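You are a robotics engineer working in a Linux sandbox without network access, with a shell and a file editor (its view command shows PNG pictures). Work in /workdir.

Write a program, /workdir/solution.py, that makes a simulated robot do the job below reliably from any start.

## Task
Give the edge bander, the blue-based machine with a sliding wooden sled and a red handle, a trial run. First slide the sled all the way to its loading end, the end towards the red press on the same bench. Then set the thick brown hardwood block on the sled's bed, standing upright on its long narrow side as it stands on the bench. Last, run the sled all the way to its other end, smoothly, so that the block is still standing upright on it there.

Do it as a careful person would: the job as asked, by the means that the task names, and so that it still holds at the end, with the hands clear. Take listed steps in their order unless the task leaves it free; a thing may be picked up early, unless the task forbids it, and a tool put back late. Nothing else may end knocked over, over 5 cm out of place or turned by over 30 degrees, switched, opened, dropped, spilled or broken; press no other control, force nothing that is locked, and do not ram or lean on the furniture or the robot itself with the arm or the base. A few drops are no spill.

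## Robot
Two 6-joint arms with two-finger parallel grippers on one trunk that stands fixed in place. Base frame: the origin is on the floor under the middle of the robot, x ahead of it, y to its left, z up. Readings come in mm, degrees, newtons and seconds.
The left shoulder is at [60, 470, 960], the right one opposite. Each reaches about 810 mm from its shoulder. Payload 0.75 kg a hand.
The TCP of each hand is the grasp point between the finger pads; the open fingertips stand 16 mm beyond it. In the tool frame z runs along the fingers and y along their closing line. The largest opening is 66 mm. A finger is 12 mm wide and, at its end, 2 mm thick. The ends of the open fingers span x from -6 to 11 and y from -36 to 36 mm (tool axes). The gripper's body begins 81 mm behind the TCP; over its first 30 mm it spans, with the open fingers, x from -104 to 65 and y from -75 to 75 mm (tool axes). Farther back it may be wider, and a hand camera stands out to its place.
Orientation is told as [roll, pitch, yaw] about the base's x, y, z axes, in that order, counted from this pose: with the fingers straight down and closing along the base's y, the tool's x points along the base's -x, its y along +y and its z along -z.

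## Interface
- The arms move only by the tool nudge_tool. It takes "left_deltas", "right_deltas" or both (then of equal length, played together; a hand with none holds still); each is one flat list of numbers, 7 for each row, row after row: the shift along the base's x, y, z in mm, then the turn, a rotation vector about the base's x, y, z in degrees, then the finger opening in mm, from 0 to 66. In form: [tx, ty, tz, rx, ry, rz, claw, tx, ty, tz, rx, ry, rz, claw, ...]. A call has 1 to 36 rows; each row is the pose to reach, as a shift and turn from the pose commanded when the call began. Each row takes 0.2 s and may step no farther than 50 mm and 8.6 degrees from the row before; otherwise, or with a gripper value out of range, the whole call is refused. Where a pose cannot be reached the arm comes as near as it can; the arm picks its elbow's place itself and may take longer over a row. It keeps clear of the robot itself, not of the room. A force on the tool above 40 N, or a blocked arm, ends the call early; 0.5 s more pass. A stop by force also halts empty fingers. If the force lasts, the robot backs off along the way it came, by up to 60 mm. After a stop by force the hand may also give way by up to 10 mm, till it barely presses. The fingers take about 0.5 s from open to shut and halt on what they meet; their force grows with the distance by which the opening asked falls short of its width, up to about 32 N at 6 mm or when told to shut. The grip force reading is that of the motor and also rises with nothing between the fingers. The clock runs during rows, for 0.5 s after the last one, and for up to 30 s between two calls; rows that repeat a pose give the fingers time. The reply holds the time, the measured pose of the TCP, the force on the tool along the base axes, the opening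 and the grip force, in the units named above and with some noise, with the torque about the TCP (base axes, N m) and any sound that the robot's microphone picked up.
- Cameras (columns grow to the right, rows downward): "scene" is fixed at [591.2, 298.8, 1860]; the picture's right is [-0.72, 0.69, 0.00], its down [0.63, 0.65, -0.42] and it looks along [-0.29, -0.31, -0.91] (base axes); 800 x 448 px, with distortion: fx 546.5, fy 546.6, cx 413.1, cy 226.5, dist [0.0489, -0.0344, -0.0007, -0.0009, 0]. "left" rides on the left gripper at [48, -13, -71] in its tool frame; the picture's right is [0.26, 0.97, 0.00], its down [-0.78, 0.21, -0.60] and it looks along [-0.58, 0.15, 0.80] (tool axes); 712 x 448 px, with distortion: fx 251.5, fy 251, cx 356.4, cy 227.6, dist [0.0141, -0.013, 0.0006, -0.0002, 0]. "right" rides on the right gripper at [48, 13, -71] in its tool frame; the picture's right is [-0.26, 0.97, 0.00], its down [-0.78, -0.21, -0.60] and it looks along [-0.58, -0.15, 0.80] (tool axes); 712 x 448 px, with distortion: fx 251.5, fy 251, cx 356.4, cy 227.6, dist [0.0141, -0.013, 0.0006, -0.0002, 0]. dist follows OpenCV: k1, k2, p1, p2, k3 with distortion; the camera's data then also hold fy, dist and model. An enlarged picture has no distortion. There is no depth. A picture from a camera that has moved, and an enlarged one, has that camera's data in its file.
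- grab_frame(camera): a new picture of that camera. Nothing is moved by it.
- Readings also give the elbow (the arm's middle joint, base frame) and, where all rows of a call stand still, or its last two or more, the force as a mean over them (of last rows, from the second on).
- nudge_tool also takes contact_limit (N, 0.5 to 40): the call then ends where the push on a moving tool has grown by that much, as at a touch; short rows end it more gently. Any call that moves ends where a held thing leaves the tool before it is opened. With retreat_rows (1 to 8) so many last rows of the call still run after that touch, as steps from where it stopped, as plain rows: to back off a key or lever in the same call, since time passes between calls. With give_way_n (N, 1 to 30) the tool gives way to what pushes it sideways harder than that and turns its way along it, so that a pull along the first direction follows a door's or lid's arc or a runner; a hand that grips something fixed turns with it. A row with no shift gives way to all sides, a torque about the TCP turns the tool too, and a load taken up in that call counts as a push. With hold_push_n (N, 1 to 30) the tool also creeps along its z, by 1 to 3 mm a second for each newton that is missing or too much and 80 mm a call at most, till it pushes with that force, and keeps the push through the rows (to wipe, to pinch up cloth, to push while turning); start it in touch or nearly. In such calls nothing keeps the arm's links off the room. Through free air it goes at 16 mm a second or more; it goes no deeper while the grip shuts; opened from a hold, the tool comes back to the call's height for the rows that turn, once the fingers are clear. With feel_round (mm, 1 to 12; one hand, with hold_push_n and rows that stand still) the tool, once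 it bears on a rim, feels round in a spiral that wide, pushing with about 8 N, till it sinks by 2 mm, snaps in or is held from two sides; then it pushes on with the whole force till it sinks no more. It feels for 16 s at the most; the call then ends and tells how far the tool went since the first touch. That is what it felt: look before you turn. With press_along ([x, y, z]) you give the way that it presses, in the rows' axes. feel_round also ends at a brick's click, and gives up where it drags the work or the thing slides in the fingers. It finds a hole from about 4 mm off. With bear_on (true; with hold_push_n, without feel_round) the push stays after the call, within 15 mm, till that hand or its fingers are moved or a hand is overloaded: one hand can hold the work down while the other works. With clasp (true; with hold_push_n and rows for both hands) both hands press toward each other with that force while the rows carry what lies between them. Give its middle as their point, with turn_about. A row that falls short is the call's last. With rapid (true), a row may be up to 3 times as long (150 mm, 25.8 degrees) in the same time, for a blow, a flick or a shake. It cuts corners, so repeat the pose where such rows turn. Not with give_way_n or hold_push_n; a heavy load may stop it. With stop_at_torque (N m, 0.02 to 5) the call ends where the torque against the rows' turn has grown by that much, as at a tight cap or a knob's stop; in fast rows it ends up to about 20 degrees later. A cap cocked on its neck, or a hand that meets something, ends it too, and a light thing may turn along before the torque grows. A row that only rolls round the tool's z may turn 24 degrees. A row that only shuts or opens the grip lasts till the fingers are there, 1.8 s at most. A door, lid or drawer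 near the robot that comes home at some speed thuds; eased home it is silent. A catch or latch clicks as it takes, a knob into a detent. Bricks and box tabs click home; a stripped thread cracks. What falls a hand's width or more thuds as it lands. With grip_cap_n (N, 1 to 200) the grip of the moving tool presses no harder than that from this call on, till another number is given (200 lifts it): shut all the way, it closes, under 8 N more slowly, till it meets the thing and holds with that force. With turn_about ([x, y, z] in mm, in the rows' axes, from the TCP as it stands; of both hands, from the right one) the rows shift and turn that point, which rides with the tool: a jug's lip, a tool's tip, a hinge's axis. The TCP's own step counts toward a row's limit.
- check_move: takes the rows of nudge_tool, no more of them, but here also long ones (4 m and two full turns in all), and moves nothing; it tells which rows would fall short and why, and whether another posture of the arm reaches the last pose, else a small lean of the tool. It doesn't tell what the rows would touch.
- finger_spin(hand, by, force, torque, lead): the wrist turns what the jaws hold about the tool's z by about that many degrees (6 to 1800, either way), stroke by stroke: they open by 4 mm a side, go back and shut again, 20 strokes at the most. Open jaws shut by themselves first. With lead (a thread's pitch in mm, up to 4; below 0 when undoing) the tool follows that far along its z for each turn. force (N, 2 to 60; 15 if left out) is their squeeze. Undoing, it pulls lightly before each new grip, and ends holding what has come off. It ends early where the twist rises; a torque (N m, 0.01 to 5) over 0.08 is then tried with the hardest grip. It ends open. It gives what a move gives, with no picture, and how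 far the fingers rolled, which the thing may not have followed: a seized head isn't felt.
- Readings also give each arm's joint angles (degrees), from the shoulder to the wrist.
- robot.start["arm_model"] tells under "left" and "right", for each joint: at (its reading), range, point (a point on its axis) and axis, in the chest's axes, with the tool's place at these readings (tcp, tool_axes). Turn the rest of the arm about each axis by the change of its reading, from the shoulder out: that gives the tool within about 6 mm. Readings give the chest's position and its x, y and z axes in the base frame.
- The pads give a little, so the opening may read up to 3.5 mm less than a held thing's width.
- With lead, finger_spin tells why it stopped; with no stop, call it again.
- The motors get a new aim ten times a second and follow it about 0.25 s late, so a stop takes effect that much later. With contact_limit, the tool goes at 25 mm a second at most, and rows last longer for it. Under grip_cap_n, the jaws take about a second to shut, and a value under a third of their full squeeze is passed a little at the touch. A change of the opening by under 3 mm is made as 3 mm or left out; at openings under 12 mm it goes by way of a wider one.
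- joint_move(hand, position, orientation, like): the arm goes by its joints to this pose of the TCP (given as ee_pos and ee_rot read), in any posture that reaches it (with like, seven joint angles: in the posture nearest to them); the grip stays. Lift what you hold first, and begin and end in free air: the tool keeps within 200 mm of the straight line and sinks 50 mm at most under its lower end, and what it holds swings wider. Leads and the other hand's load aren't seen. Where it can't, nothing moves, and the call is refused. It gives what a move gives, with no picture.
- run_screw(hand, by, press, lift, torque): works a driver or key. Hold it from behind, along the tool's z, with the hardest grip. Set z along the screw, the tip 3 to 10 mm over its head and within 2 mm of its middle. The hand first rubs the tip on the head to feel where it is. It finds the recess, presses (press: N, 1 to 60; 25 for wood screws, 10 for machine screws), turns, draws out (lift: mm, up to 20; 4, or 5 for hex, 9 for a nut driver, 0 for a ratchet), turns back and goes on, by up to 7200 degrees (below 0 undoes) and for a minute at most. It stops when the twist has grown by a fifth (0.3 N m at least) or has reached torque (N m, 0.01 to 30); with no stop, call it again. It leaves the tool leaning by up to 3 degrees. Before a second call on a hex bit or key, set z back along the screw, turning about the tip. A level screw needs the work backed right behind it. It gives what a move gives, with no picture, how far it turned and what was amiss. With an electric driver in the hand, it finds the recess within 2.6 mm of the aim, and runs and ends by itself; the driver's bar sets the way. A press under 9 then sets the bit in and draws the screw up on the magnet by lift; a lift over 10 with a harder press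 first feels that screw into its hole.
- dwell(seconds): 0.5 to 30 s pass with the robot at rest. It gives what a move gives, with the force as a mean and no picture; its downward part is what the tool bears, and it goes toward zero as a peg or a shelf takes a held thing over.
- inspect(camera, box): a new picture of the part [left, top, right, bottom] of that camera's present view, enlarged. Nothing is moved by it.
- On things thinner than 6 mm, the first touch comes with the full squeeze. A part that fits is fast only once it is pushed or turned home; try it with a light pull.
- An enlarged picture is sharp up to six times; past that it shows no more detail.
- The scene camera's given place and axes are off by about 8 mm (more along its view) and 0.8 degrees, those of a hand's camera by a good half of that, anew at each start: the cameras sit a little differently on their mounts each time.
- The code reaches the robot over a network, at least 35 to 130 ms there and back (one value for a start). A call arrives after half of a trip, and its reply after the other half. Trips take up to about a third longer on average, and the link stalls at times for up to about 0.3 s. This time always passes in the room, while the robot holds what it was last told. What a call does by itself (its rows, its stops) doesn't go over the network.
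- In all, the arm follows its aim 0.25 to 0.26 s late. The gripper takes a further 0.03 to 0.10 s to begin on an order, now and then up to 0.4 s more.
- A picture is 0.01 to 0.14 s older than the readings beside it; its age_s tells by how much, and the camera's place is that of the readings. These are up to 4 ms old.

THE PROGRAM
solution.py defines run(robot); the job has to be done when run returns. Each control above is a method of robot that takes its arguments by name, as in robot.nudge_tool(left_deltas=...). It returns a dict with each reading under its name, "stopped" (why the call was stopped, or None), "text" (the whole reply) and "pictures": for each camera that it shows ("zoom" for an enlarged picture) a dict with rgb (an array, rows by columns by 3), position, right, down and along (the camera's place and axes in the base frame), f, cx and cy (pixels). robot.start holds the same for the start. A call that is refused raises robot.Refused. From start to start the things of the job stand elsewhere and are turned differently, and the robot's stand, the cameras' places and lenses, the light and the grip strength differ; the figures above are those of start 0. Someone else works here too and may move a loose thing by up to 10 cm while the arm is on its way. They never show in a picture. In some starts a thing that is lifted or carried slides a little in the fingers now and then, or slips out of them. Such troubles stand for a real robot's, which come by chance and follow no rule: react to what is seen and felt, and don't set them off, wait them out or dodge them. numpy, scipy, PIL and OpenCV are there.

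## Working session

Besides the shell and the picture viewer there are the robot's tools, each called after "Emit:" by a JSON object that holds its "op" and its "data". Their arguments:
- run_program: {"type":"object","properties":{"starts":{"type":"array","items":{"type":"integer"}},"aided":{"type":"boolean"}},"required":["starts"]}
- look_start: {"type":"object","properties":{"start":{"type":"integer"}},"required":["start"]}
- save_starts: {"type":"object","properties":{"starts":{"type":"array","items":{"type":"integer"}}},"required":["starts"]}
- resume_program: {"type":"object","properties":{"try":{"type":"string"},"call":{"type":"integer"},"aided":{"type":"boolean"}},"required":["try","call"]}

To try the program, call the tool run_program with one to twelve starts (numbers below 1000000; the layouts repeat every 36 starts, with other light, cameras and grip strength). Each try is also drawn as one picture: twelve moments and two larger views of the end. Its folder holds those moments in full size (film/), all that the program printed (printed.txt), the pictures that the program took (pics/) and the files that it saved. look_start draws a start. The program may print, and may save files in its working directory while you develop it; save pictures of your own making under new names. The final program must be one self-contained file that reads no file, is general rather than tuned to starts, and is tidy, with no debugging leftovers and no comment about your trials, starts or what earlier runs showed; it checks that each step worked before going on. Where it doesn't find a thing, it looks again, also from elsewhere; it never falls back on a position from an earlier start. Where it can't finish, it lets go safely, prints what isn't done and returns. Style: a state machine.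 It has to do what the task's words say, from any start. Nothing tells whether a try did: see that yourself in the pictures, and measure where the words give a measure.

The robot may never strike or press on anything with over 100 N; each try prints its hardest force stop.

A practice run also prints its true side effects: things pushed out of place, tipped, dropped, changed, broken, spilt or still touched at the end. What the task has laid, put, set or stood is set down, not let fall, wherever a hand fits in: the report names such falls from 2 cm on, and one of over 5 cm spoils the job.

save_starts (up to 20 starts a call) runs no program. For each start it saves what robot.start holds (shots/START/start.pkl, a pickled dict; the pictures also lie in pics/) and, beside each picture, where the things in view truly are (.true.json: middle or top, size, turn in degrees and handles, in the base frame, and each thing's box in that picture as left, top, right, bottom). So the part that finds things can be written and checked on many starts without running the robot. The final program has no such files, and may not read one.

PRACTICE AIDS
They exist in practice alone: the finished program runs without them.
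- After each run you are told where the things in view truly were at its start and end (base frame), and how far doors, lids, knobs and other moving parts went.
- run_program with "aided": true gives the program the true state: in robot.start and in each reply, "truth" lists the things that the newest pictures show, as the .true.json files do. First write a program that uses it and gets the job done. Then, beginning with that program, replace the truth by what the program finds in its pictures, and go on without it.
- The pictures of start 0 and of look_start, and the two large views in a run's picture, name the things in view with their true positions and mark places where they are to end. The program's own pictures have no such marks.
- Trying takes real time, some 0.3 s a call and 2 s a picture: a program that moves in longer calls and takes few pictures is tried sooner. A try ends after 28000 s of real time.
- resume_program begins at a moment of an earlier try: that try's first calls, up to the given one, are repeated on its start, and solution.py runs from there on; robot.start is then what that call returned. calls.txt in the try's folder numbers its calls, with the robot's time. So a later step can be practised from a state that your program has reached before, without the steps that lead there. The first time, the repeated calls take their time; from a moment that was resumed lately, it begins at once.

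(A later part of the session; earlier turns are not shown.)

View /workdir/dev/m0.png

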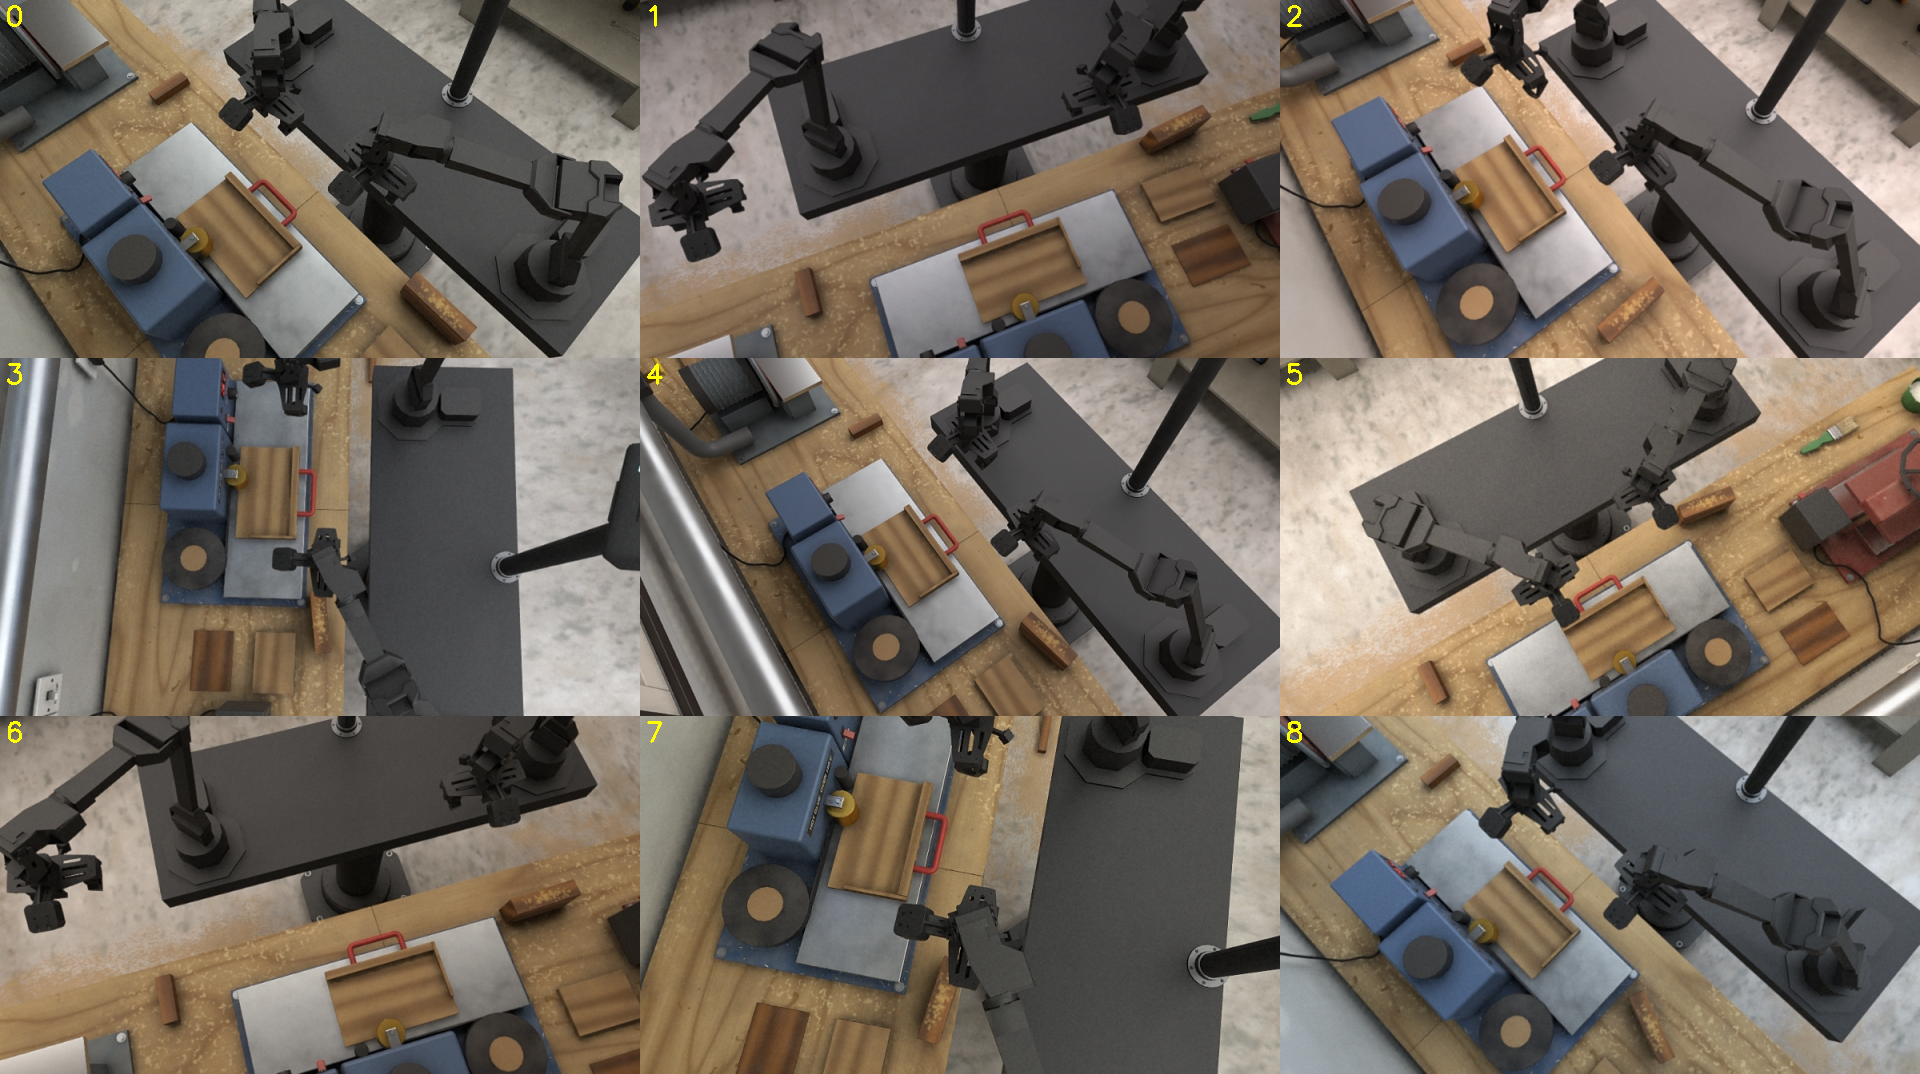

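View /workdir/dev/m1.png

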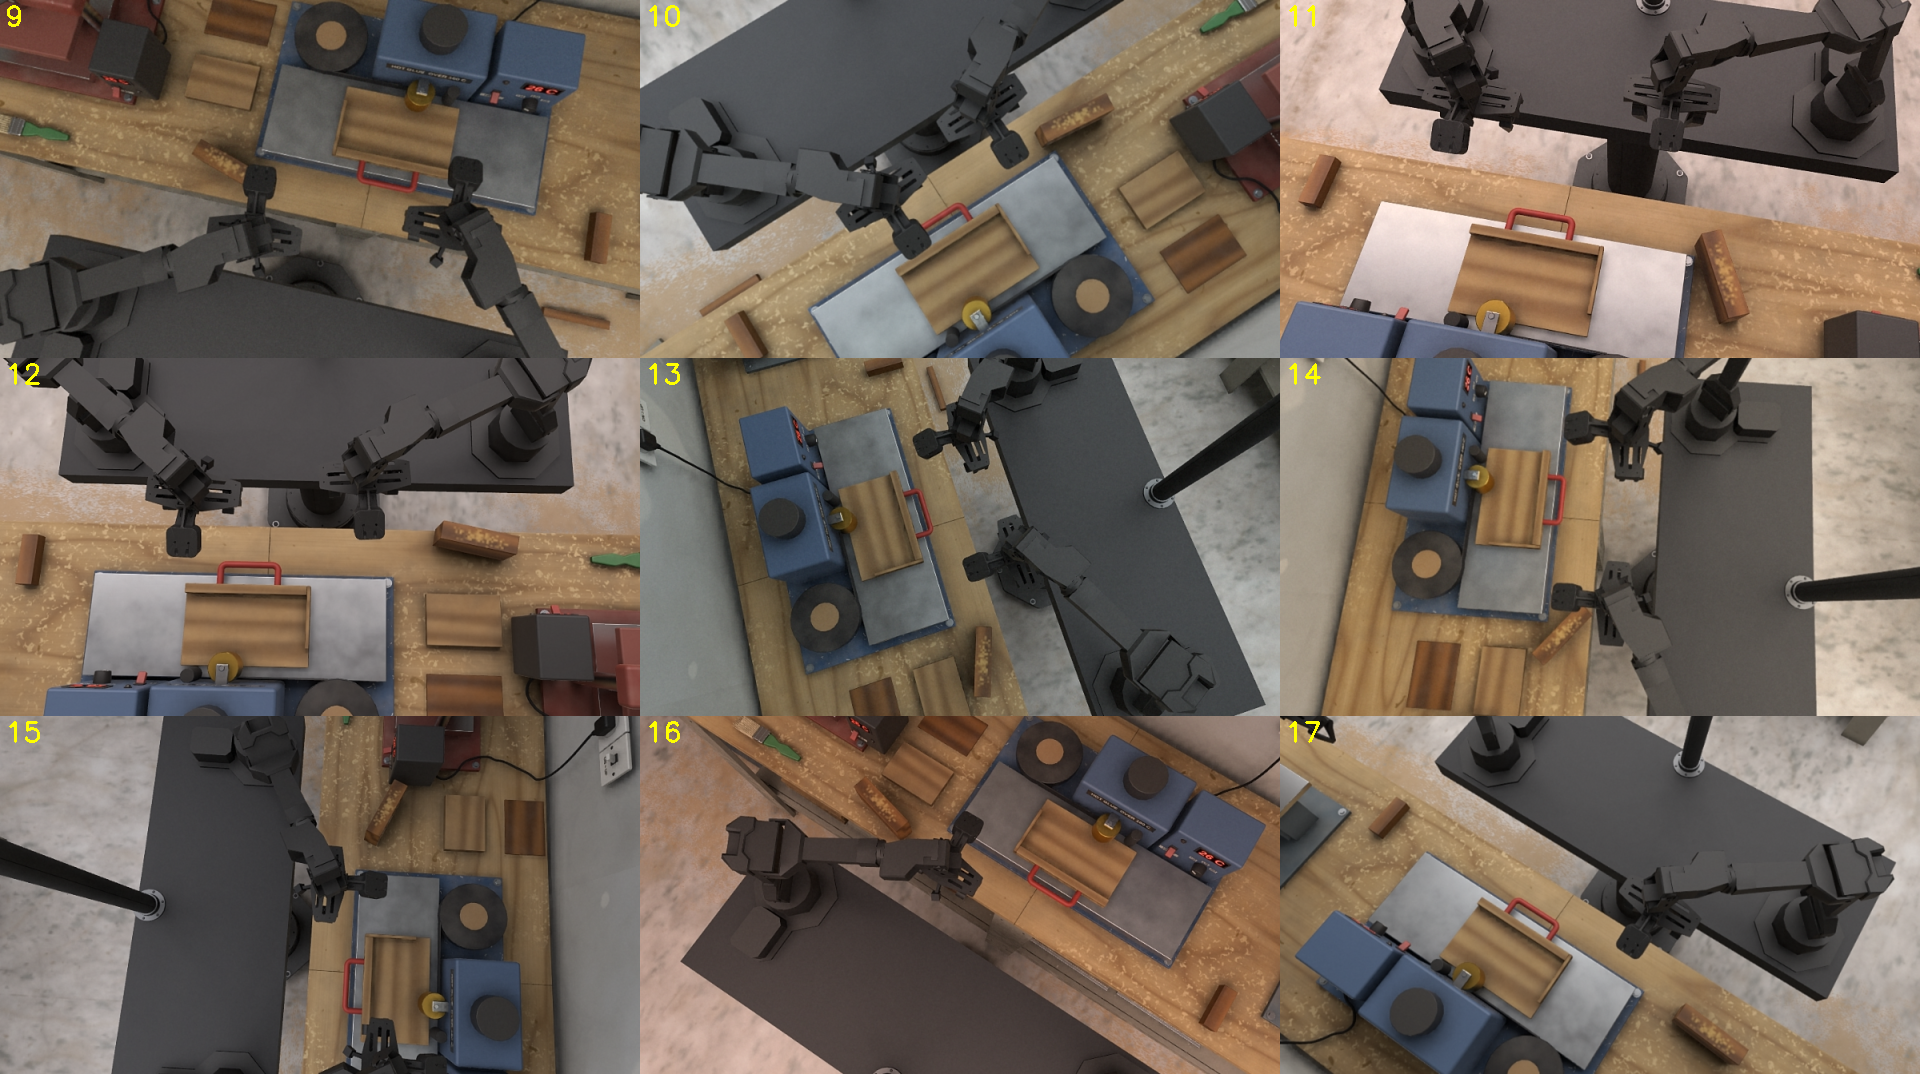

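View /workdir/dev/m2.png

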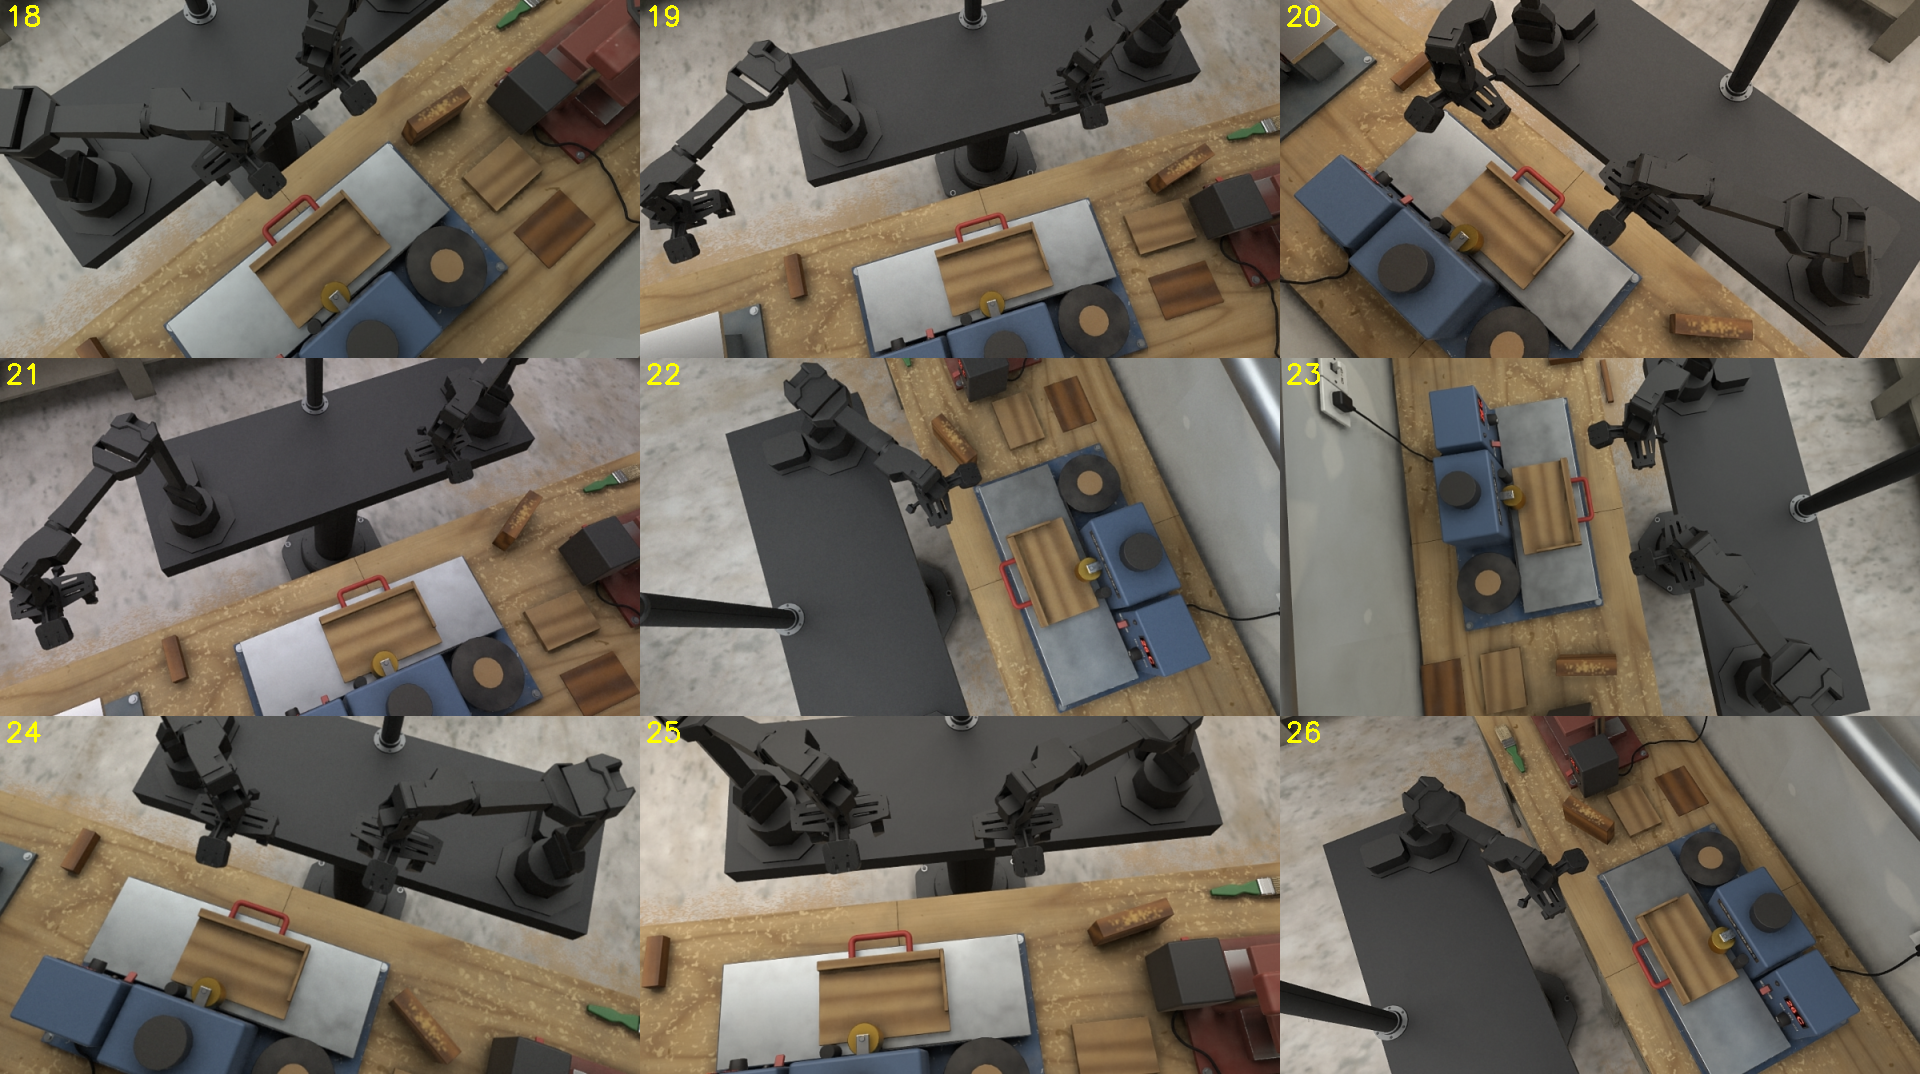

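View /workdir/dev/m3.png

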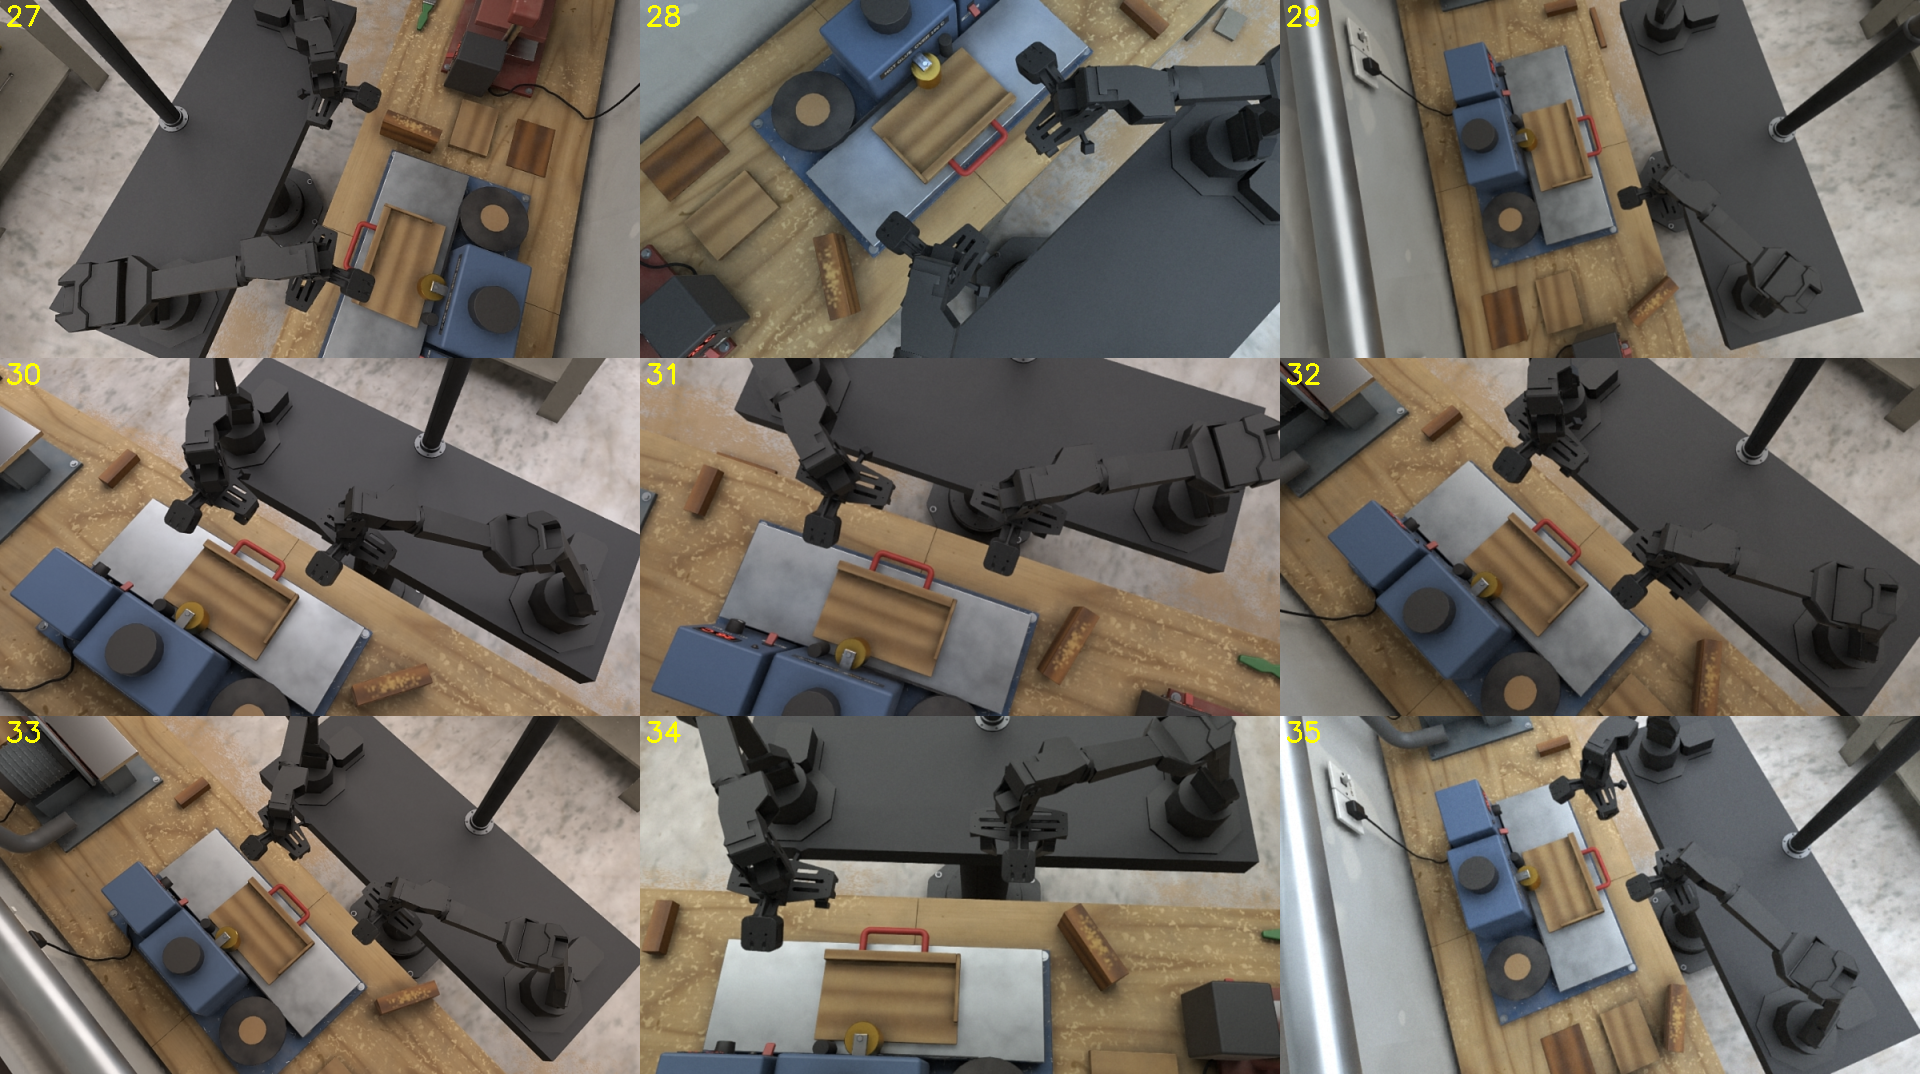

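```bash
cd /workdir; cat > dev/base.py <<'E'
import numpy as np, cv2, pickle, time
from scipy.spatial.transform import Rotation as Rot
R0=np.diag([-1.,1,-1])
def rpy2R(r): return Rot.from_euler('xyz',r,degrees=True).as_matrix()@R0
def R2rpy(R): return Rot.from_matrix(R@R0.T).as_euler('xyz',degrees=True)
def rv(v): return Rot.from_rotvec(v,degrees=True).as_matrix()
def lv(R): return Rot.from_matrix(R).as_rotvec(degrees=True)
def project(c,P):
    P=np.atleast_2d(P)-c['position']; z=P@c['along']; x=P@c['right']/z; y=P@c['down']/z
    if c.get('dist') is not None:
        k1,k2,p1,p2,k3=c['dist']; r2=x*x+y*y; g=1+k1*r2+k2*r2*r2+k3*r2**3
        x,y=x*g+2*p1*x*y+p2*(r2+2*x*x), y*g+p1*(r2+2*y*y)+2*p2*x*y
    return np.c_[c['f']*x+c['cx'],c.get('fy',c['f'])*y+c['cy']]
class Bot:
    def __init__(s,robot):
        s.r=robot; s.last=robot.start; s.log=[]; s.n=0
        s.cmd={h:[np.array(s.last[h+'_ee_pos'],float),rpy2R(s.last[h+'_ee_rot'])] for h in('left','right')}
        s.claw={'left':66,'right':66}
    def pose(s,h): return np.array(s.last[h+'_ee_pos'],float),rpy2R(s.last[h+'_ee_rot'])
    def show(s,h,tag=''):
        p,R=s.pose(h);L=s.last
        print(f"{tag} t={L['clock']:.1f} {h} p={p} err={np.round(p-s.cmd[h][0],1)} rerr={np.round(lv(R@s.cmd[h][1].T),1)} F={L[h+'_contact_force']} T={L[h+'_wrist_torque']} w={L[h+'_width']} g={L[h+'_gripper_force']} q={L[h+'_joint angles']} stop={L['stopped']}")
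    def move(s,h,p=None,R=None,claw=None,step=30,rstep=7,hold=1,tag='',**kw):
        p0,Rc=s.cmd[h]
        p=p0 if p is None else np.array(p,float); R=Rc if R is None else R
        if claw is not None: s.claw[h]=claw
        d=p-p0; w=lv(R@Rc.T); n=int(max(1,np.ceil(np.linalg.norm(d)/step),np.ceil(np.linalg.norm(w)/rstep)))
        n=min(n,36-hold)
        rows=[]
        for i in list(range(1,n+1))+[n]*hold: rows+=list(d*i/n)+list(w*i/n)+[s.claw[h]]
        t=time.time()
        s.last=s.r.nudge_tool(**{h+'_deltas':[float(x) for x in rows]},**kw)
        s.cmd[h]=[p,R]; s.show(h,tag)
        return s.last
    def keep(s,name,rep):
        pickle.dump(rep,open(f'{name}.pkl','wb'))
        for c,p in rep['pictures'].items(): cv2.imwrite(f'{name}_{c}.png',p['rgb'][:,:,::-1])
    def grab(s,c,name):
        rep=s.r.grab_frame(camera=c); s.keep(name,rep); return rep
    def zoom(s,c,box,name):
        rep=s.r.inspect(camera=c,box=[int(b) for b in box]); s.keep(name,rep); return rep
def truth(rep,name):
    T=rep['truth']
    if isinstance(T,dict): T=T.get('things',T)
    for t in T:
        if t['name']==name: return t
E
cat > dev/e1.py <<'E'
def run(robot):
    b=Bot(robot)
    print(robot.start['truth'])
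    sc=robot.start['pictures']['scene']
    sl=truth(robot.start,'bander sled'); H=np.array(sl['handles'][0])
    u=project(sc,sl['centre'])[0]
    r=b.zoom('scene',[u[0]-130,u[1]-80,u[0]+130,u[1]+80],'z_sled'); print(r['text']); print({k:v for k,v in r['pictures']['zoom'].items() if k!='rgb'}, r['pictures']['zoom']['rgb'].shape, r.keys())
    t=time.time()
    r=b.move('right',H+[-40,-20,130],rpy2R([0,0,0])); print(time.time()-t, r['text'], r['pictures'].keys())
    b.grab('right','r1')
    b.move('right',H+[-60,-20,60],rpy2R([0,-25,0]))
    b.grab('right','r2')
    b.move('right',H+[0,-60,110],rpy2R([0,0,0]))
    b.move('right',H+[0,-60,110],rpy2R([0,0,90]))
    b.grab('right','r3')
    b.move('right',H+[0,-60,110],rpy2R([0,-30,90]))
    r=b.grab('right','r4'); print(r['text'])
    b.move('left',[450,250,1080],rpy2R([0,0,-90]))
    b.grab('left','l1')
    b.move('left',[480,120,1060],rpy2R([0,-55,-90]))
    b.grab('left','l2')
    r=b.grab('scene','s2')
    sc=r['pictures']['scene']
    u=project(sc,[480,200,1100])[0]
    b.zoom('scene',[u[0]-130,u[1]-80,u[0]+130,u[1]+80],'z_hand')
    print(robot.check_move(left_deltas=[50,-150,-80,0,0,0,66, 100,-200,-80,0,0,0,66])['text'])
    for i in range(4): b.move('left',b.cmd['left'][0]+[2,0,0],tag='small')
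    for i in range(4): b.move('left',b.cmd['left'][0]+[0,0,2],tag='small')
    for i in range(4): b.move('left',b.cmd['left'][0]+[0,0,-2],tag='small')
E
cat dev/base.py dev/e1.py > solution.py
```

```text
(no output)
```

Emit:
{"op": "run_program", "data": {"starts": [12], "aided": true}}

```text
start 12: the program ran to its end; ended at 28 s after 29 calls; force stops 0; side effects: bander sled was not taken as far as it goes; picture: runs/004_start12/film.png
truly, at the start (base frame, mm): bander sled middle [496.0, -127.0, 909.0], slid to 120.0 (shut 0.0, open 280.0); hardwood block middle [325.0, 351.0, 892.0], turned 79.0 degrees; bander sled bed top [524.0, -133.0, 910.0], turned -90.0 degrees; glue roller middle [600.0, -162.0, 936.0], turned to -0.0 degrees (shut 0.0, open 360.0); glue roller arm middle [622.0, -162.0, 967.0], slid to -0.0 (shut 0.0, open 30.0); bander heater switch middle [622.0, -318.0, 955.0], turned to -24.0 degrees (shut -24.0, open 24.0); plywood core middle [494.0, 330.0, 859.0], turned -90.0 degrees; glue heat dial middle [622.0, -395.0, 950.0], turned to -0.0 degrees (shut 0.0, open 120.0)
truly, at the end (base frame, mm): bander sled middle [496.0, -127.0, 909.0], slid to 120.0 (shut 0.0, open 280.0); hardwood block middle [325.0, 351.0, 892.0], turned 79.0 degrees; bander sled bed top [524.0, -133.0, 910.0], turned -90.0 degrees; glue roller middle [600.0, -162.0, 936.0], turned to -0.0 degrees (shut 0.0, open 360.0); glue roller arm middle [622.0, -162.0, 967.0], slid to -0.0 (shut 0.0, open 30.0); bander heater switch middle [622.0, -318.0, 955.0], turned to -24.0 degrees (shut -24.0, open 24.0); plywood core middle [494.0, 330.0, 859.0], turned -90.0 degrees; glue heat dial middle [622.0, -395.0, 950.0], turned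 to -0.0 degrees (shut 0.0, open 120.0); teak veneer panel middle [664.0, 330.0, 852.0], turned -90.0 degrees; press heater switch middle [472.0, 505.0, 915.0], turned to -24.0 degrees (shut -24.0, open 24.0)
truly, parts that move: bander sled slides from 0 (shut) to 280 (open) mm: 120 at the start, 120 to 120 on the way, 120 at the end; glue roller turns from 0 (shut) to 360 (open) degrees: -0 at the start, -0 to -0 on the way, -0 at the end; glue roller arm slides from 0 (shut) to 30 (open) mm: -0 at the start, -0 to -0 on the way, -0 at the end; bander heater switch turns from -24 (shut) to 24 (open) degrees: -24 at the start, -24 to -24 on the way, -24 at the end; glue heat dial turns from 0 (shut) to 120 (open) degrees: -0 at the start, -0 to -0 on the way, -0 at the end; press heater switch turns from -24 (shut) to 24 (open) degrees: -24 at the start, -24 to -24 on the way, -24 at the end
nd would fall short: row 2 (row 2: the arm is stretched; short by 62.0 mm and 0.0 degrees; no clear posture reaches the last pose from here)
small t=17.2 left p=[ 480.4  120.8 1062.1] err=[-1.6  0.8  2.1] rerr=[ 0.1  1.5 -0.9] F=[-5.7, 1.3, 1.5] T=[0.14, 0.1, -0.23] w=66.0 g=0.1 q=[23.6, 21.9, 0.0, 75.6, 55.1, 68.0, -81.9] stop=None
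small t=18.2 left p=[ 482.8  121.4 1060. ] err=[-1.2  1.4  0. ] rerr=[-0.   1.4 -0.9] F=[-10.7, 2.9, -1.2] T=[0.14, -0.09, 0.09] w=66.0 g=0.0 q=[23.4, 22.4, 0.0, 75.4, 55.2, 68.0, -82.2] stop=None
small t=19.2 left p=[ 484.1  121.  1058.7] err=[-1.9  1.  -1.3] rerr=[-0.   1.5 -0.9] F=[-17.0, 6.0, -4.7] T=[0.05, -0.21, 0.23] w=66.0 g=0.1 q=[23.4, 22.7, 0.0, 75.1, 55.3, 68.1, -82.2] stop=None
small t=20.1 left p=[ 486.5  121.3 1058.4] err=[-1.5  1.3 -1.6] rerr=[-0.   1.4 -0.8] F=[-17.3, 6.8, -4.1] T=[-0.02, -0.27, 0.33] w=66.0 g=0.1 q=[23.2, 23.1, 0.0, 74.5, 55.3, 68.2, -82.2] stop=None
small t=21.1 left p=[ 487.3  121.  1061.8] err=[-0.7  1.  -0.2] rerr=[-0.2  1.4 -0.9] F=[-18.0, 6.6, -5.1] T=[-0.15, -0.22, 0.39] w=66.0 g=0.1 q=[23.2, 23.2, 0.0, 73.8, 55.3, 68.5, -81.8] stop=None
small t=22.1 left p=[ 487.7  120.7 1062.8] err=[-0.3  0.7 -1.2] rerr=[-0.2  1.4 -0.9] F=[-18.2, 7.0, -5.1] T=[-0.17, -0.24, 0.33] w=66.0 g=0.0 q=[23.2, 23.2, 0.0, 73.6, 55.2, 68.6, -81.6] stop=None
small t=23.1 left p=[ 487.4  120.7 1064.1] err=[-0.6  0.7 -1.9] rerr=[-0.1  1.5 -0.9] F=[-17.0, 5.3, -6.2] T=[-0.14, -0.25, 0.34] w=66.0 g=0.1 q=[23.2, 23.2, 0.0, 73.3, 55.1, 68.9, -81.3] stop=None
small t=24.0 left p=[ 487.5  120.8 1064.2] err=[-0.5  0.8 -3.8] rerr=[-0.1  1.7 -0.9] F=[-13.9, 4.8, -6.0] T=[-0.14, -0.21, 0.34] w=66.0 g=0.1 q=[23.2, 23.2, 0.0, 73.3, 55.0, 69.0, -81.1] stop=None
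small t=25.0 left p=[ 487.5  120.8 1064.4] err=[-0.5  0.8 -1.6] rerr=[-0.1  1.6 -0.8] F=[-8.5, 4.0, -3.3] T=[-0.11, -0.16, 0.26] w=66.0 g=0.1 q=[23.2, 23.2, 0.0, 73.2, 55.0, 69.0, -81.1] stop=None
small t=25.9 left p=[ 487.6  120.9 1064.3] err=[-0.4  0.9  0.3] rerr=[-0.1  1.5 -0.9] F=[-2.2, 0.3, 1.4] T=[0.03, 0.08, -0.03] w=66.0 g=0.1 q=[23.1, 23.2, 0.0, 73.2, 55.0, 69.0, -81.2] stop=None
small t=26.9 left p=[ 487.6  120.9 1064.2] err=[-0.4  0.9  2.2] rerr=[-0.1  1.4 -1.1] F=[-4.0, 1.3, 1.5] T=[0.13, 0.12, -0.2] w=66.0 g=0.1 q=[23.1, 23.2, 0.0, 73.2, 55.0, 69.0, -81.5] stop=None
small t=27.9 left p=[ 487.4  121.3 1062.5] err=[-0.6  1.3  2.5] rerr=[-0.1  1.2 -1. ] F=[5.9, -1.5, 5.9] T=[0.21, 0.18, -0.34] w=66.0 g=0.0 q=[23.1, 23.3, 0.0, 73.5, 55.1, 68.8, -81.8] stop=None
```

```bash
cd /workdir/runs/004_start12; ls . pics | tr '\n' ' '; sed -n 2,200p printed.txt | cut -c1-260 | grep -v "^small" | head -70; cat calls.txt | cut -c1-150 | head -8
```

```text
.: calls.txt film film.png l1.pkl l1_left.png l2.pkl l2_left.png pics printed.txt r1.pkl r1_right.png r2.pkl r2_right.png r3.pkl r3_right.png r4.pkl r4_right.png s2.pkl s2_scene.png solution.py z_hand.pkl z_hand_zoom.png z_sled.pkl z_sled_zoom.png  pics: 000_left.json 000_left.png 000_right.json 000_right.png 000_scene.json 000_scene.png 001_zoom.json 001_zoom.png 003_right.json 003_right.png 005_right.json 005_right.png 009_right.json 009_right.png 011_right.json 011_right.png 014_left.json 014_left.png 016_left.json 016_left.png 017_scene.json 017_scene.png 018_zoom.json 018_zoom.png 2.81 times; it has an f, cx and cy of its own
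{'position': array([ 531.3,   46.7, 1925.2]), 'right': array([-0.0332,  0.9994,  0.    ]), 'down': array([ 0.9798,  0.0325, -0.1975]), 'along': array([-0.1974, -0.0066, -0.9803]), 'f': 1698.6, 'cx': 692.7, 'cy': -46.3, 'age_s': 0.088} (448, 800, 3) dict_keys([
 t=1.5 right p=[ 348.5 -151.1 1047.4] err=[-3.5 -1.1  1.4] rerr=[-0.1  0.3  0.1] F=[-12.9, -12.3, -5.5] T=[-0.13, 0.28, -0.01] w=66.0 g=0.1 q=[47.8, 14.2, 0.0, 73.7, 0.2, 92.4, 47.7] stop=None
1.5417673587799072 clock: 1.5
left_ee_pos: [274.1, 96.1, 1074.5]
left_ee_rot: [0.7, 0.4, -0.1]
left_contact_force: [0.5, -0.8, 0.7]
left_wrist_torque: [-0.04, -0.06, 0.01]
left_width: 66.0
left_gripper_force: 0.0
left_joint angles: [60.2, 15.3, 0.0, 67.0, 0.0, 98.6, 60.1]
left_elbow: [128.0, 352.1, 1234.1]
right_ee_pos: [348.5, -151.1, 1047.4]
right_ee_rot: [-0.1, 0.3, 0.1]
right_contact_force: [-12.9, -12.3, -5.5]
right_wrist_torque: [-0.13, 0.28, -0.01]
right_width: 66.0
right_gripper_force: 0.1
right_joint angles: [47.8, 14.2, 0.0, 73.7, 0.2, 92.4, 47.7]
right_elbow: [148.2, -373.0, 1236.1]
right joints allow a turn about the tool's z of: [120.0, -220.0]
chest position: [-0.2, -0.0, 960.1]
chest axes: [[1.0, 0.0, 0.0], [0.0, 1.0, 0.0], [0.0, 0.0, 1.0]] dict_keys([])
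 t=3.1 right p=[ 331.9 -151.6  967.4] err=[-0.1 -1.6 -8.6] rerr=[-1.1  0.7 -0. ] F=[9.6, 13.9, 0.7] T=[-0.22, 0.21, -0.14] w=66.0 g=0.0 q=[59.5, 6.2, 0.0, 103.7, -24.6, 60.5, 69.6] stop=None
 t=4.8 right p=[ 388.1 -191.8 1027.1] err=[-3.9 -1.8  1.1] rerr=[0.4 0.  0. ] F=[-13.6, -11.2, -6.9] T=[0.12, -0.29, -0.02] w=66.0 g=0.0 q=[40.1, 13.9, 0.0, 78.1, 0.4, 87.9, 40.0] stop=None
 t=8.2 right p=[ 389.7 -191.9 1027.7] err=[-2.3 -1.9  1.7] rerr=[ 0.1  1.6 -0.4] F=[-14.1, -10.9, -7.5] T=[0.19, -0.15, -0.04] w=66.0 g=0.1 q=[39.6, 15.0, 0.0, 76.3, 1.1, 89.8, -50.0] stop=None
 t=10.0 right p=[ 393.8 -190.6 1016.6] err=[ 1.8 -0.6 -9.4] rerr=[-0.8  2.5  0.2] F=[17.1, 9.0, 2.8] T=[-0.22, 0.21, 0.14] w=66.0 g=0.0 q=[28.0, 6.6, 0.0, 95.1, 28.9, 68.6, -70.0] stop=None
taken
 t=13.5 left p=[ 448.5  250.  1082.1] err=[-1.5  0.   2.1] rerr=[-0.1  2.   0.1] F=[-11.7, 6.1, -4.9] T=[0.02, 0.17, 0.0] w=66.0 g=0.1 q=[29.1, 20.0, 0.0, 58.5, 1.0, 103.2, -60.7] stop=None
 t=15.9 left p=[ 479.5  120.6 1064.4] err=[-0.5  0.6  4.4] rerr=[-0.   1.2 -1. ] F=[3.3, -1.1, 6.9] T=[0.18, 0.25, -0.34] w=66.0 g=0.0 q=[23.6, 21.7, 0.0, 75.5, 55.0, 68.1, -81.9] stop=None
left hand would fall short: row 2 (row 2: the arm is stretched; short by 62.0 mm and 0.0 degrees; no clear posture reaches the last pose from here)
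1 0.1 s inspect
2 1.5 s nudge_tool
3 1.6 s grab_frame
4 3.1 s nudge_tool
5 3.2 s grab_frame
6 4.8 s nudge_tool
7 8.2 s nudge_tool
8 8.2 s grab_frame
```

View /workdir/runs/004_start12/z_sled_zoom.png

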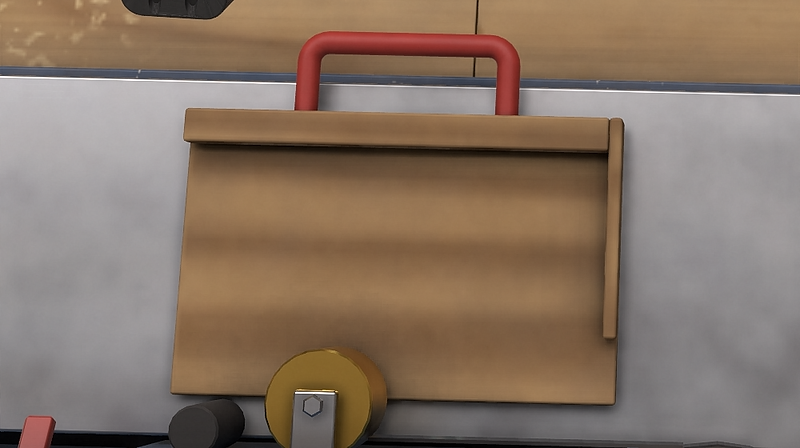

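```bash
cd /workdir; cat > dev/tile.py <<'E'
import sys,cv2,numpy as np
def tile(files,out,cols=2,w=712,h=448,labels=None):
    ims=[]
    for i,f in enumerate(files):
        im=cv2.imread(f) if isinstance(f,str) else f
        im=cv2.resize(im,(w,h),interpolation=cv2.INTER_AREA)
        lab=labels[i] if labels else (f[-24:] if isinstance(f,str) else '')
        cv2.putText(im,lab,(4,16),0,0.55,(0,255,255),1); ims.append(im)
    while len(ims)%cols: ims.append(np.zeros_like(ims[0]))
    cv2.imwrite(out,np.vstack([np.hstack(ims[i:i+cols]) for i in range(0,len(ims),cols)]))
if __name__=='__main__': tile(sys.argv[3:],sys.argv[1],int(sys.argv[2]))
E
cd runs/004_start12; python3 ../../dev/tile.py ../../dev/t.png 2 r1_right.png r2_right.png r3_right.png r4_right.png l1_left.png l2_left.png s2_scene.png z_hand_zoom.png
```

```text
(no output)
```

View /workdir/dev/t.png

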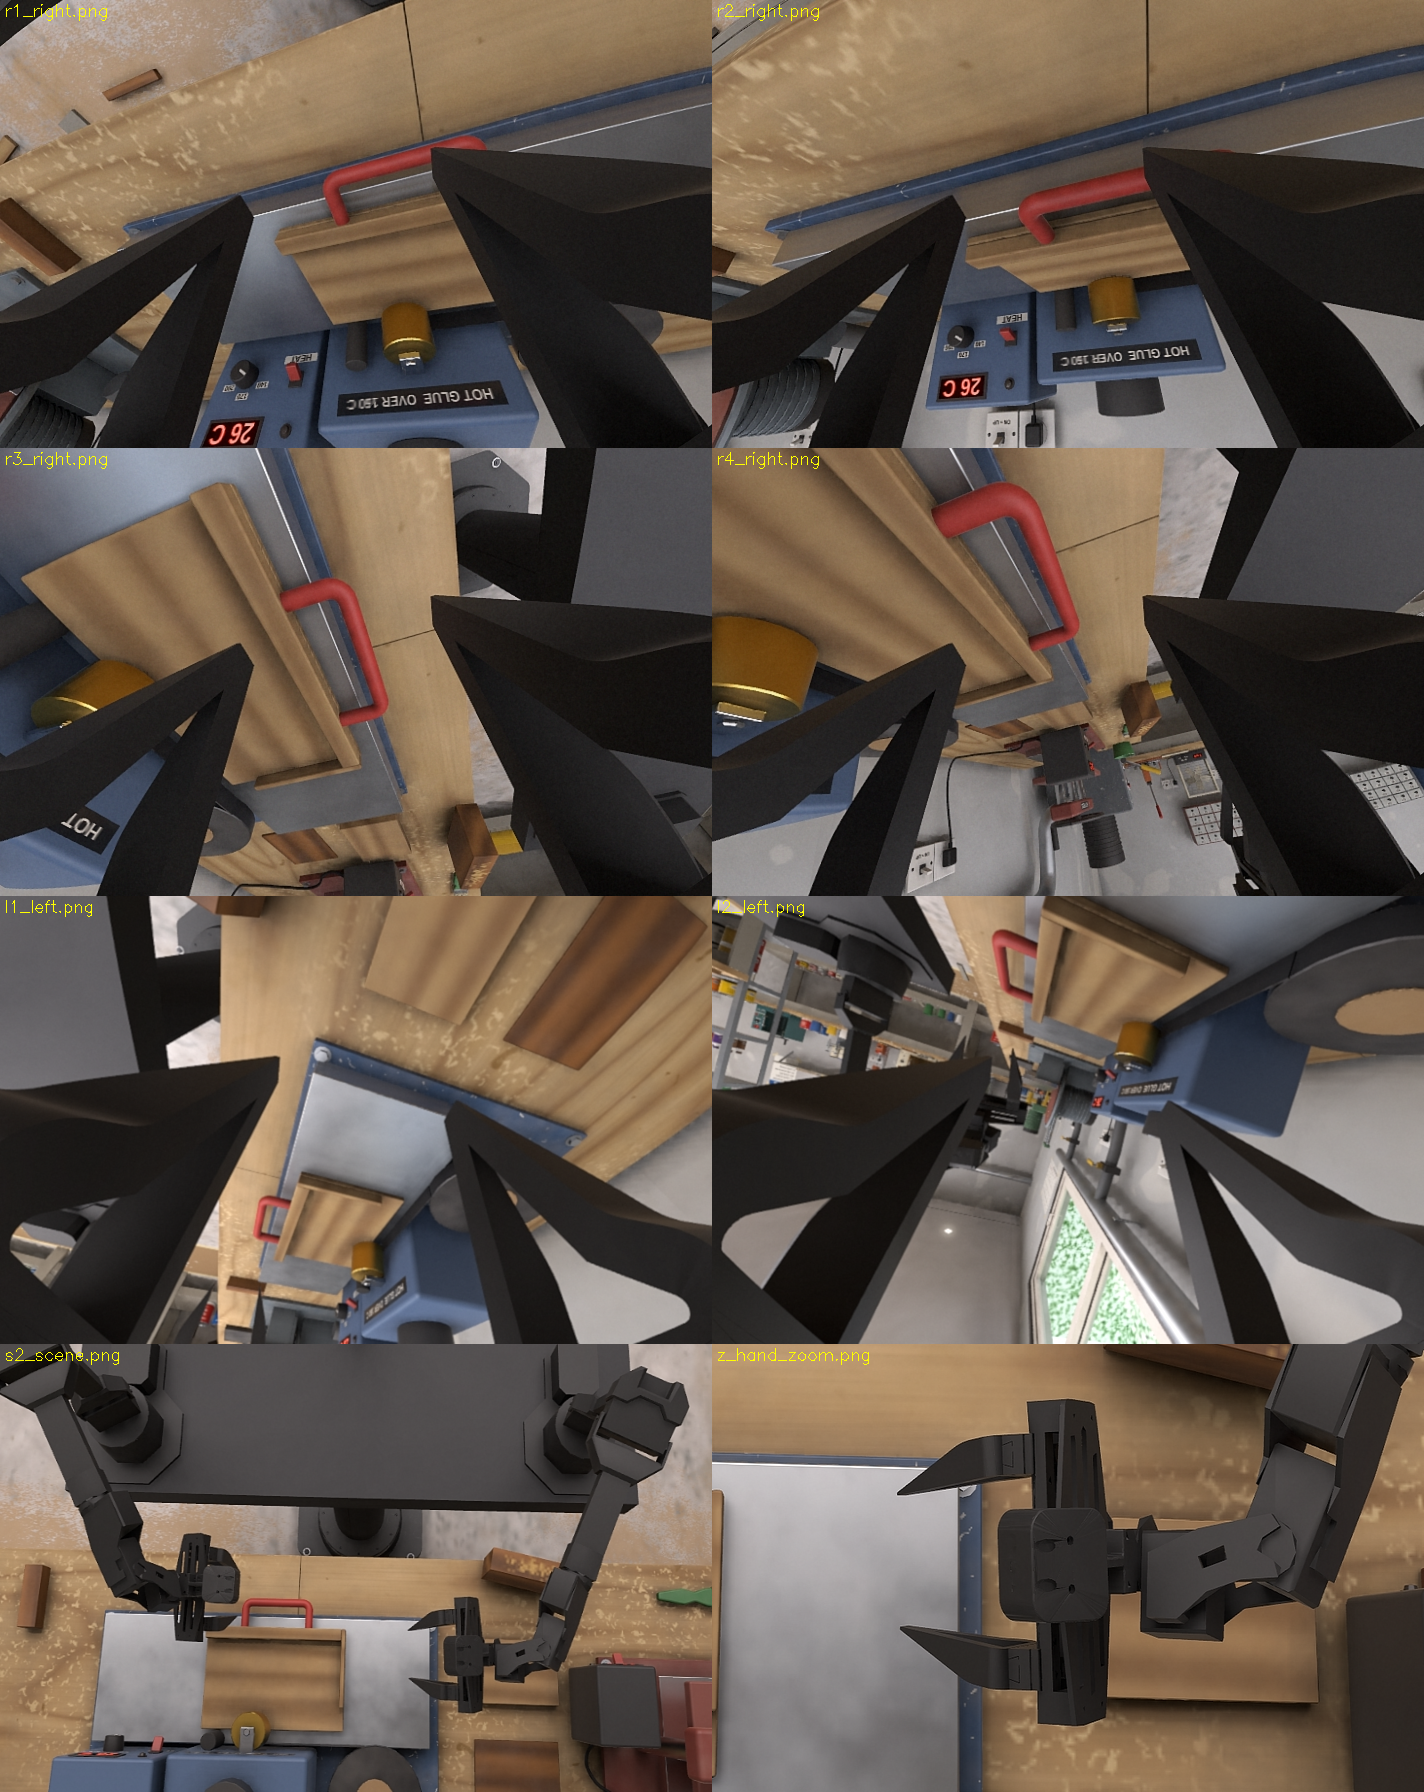

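```bash
cd /workdir; cat > dev/kin.py <<'E'
class Kin:
    def __init__(s,start,h):
        m=start['arm_model'][h]; c=np.array(start['chest position']); A=np.array(start['chest axes']).T
        s.idx=[i for i,a in enumerate(m['axis']) if np.linalg.norm(a)>.5]
        s.at=np.array(m['at'])[s.idx]; s.ax=np.array(m['axis'])[s.idx]@A.T; s.ax/=np.linalg.norm(s.ax,axis=1)[:,None]
        s.pt=np.array(m['point'])[s.idx]@A.T+c; s.rng=np.array(m['range'])[s.idx]
        s.tcp=A@m['tcp']+c; s.R=Rot.from_matrix(A@np.array(m['tool_axes']).T).as_matrix()
    def fk(s,q):
        R=np.eye(3);t=np.zeros(3);P=[];A=[]
        for a,p,d in zip(s.ax,s.pt,q-s.at):
            P.append(R@p+t);A.append(R@a);G=cv2.Rodrigues(a*np.radians(d))[0]
            t=t+R@(p-G@p);R=R@G
        return R@s.tcp+t,R@s.R,np.array(P),np.array(A)
    def ik(s,p,R,q):
        q=np.array(q,float)
        for i in range(40):
            pp,RR,P,A=s.fk(q); e=np.r_[p-pp,200*cv2.Rodrigues(R@RR.T)[0].ravel()]
            if np.linalg.norm(e)<.3: return q
            J=np.vstack([np.cross(A,pp-P).T,200*A.T])
            d=np.degrees(J.T@np.linalg.solve(J@J.T+25*np.eye(6),e)); q=q+d*min(1,15/abs(d).max())
        return None
E
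cat > dev/e2.py <<'E'
def run(robot):
    b=Bot(robot)
    sl=truth(robot.start,'bander sled'); H=np.array(sl['handles'][0])
    sc=robot.start['pictures']['scene']
    def zoom_at(P,name,w=130):
        u=project(sc,P)[0]; b.zoom('scene',[u[0]-w,u[1]-w*.56,u[0]+w,u[1]+w*.56],name)
    P=np.array([450,200,1200.])
    b.move('left',P,rpy2R([0,0,-90]))
    b.move('left',P,rpy2R([0,-85,-90]))
    R=b.cmd['left'][1]
    b.move('left',P,R@rv([0,0,90]));zoom_at(P+[0,80,0],'g1',120)
    b.move('left',P,R@rv([0,0,180]));zoom_at(P+[0,80,0],'g2',120)
    b.move('left',P,R@rv([0,0,90]))
    b.move('left',P,R)
    b.move('left',[330,430,1120],rpy2R([0,0,0]))
    Rg=rv([0,-20,0])@rpy2R([0,0,90]); z=Rg[:,2]
    G=H+[0,-20,4]
    b.move('right',G-z*110,Rg);b.grab('right','h1')
    b.move('right',G-z*45,Rg,claw=42);b.grab('right','h2')
    e=G-z*45-b.pose('right')[0]
    b.move('right',G+e,Rg,step=10);b.grab('right','h3')
    b.move('right',claw=0,hold=3);b.grab('right','h4')
    for i in range(5): b.move('right',b.cmd['right'][0]+[0,20,0],step=8,tag='go')
    for i in range(8):
        r=b.move('right',b.cmd['right'][0]+[0,5,0],step=3,tag='end')
        if r['stopped'] or r['right_contact_force'][1]<-28: break
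    zoom_at(H+[100,120,0],'load',200)
    b.grab('right','h5')
    b.move('right',b.cmd['right'][0]+[0,-270,0],step=10,tag='back')
    for i in range(12):
        r=b.move('right',b.cmd['right'][0]+[0,-5,0],step=3,tag='end')
        if r['stopped'] or r['right_contact_force'][1]>28: break
    b.move('right',claw=42,hold=3)
    b.move('right',b.cmd['right'][0]-z*80,step=15)
    b.grab('right','h6')
    zoom_at(H+[100,-120,0],'far',200)
E
cat dev/base.py dev/kin.py dev/e2.py > solution.py
```

```text
(no output)
```

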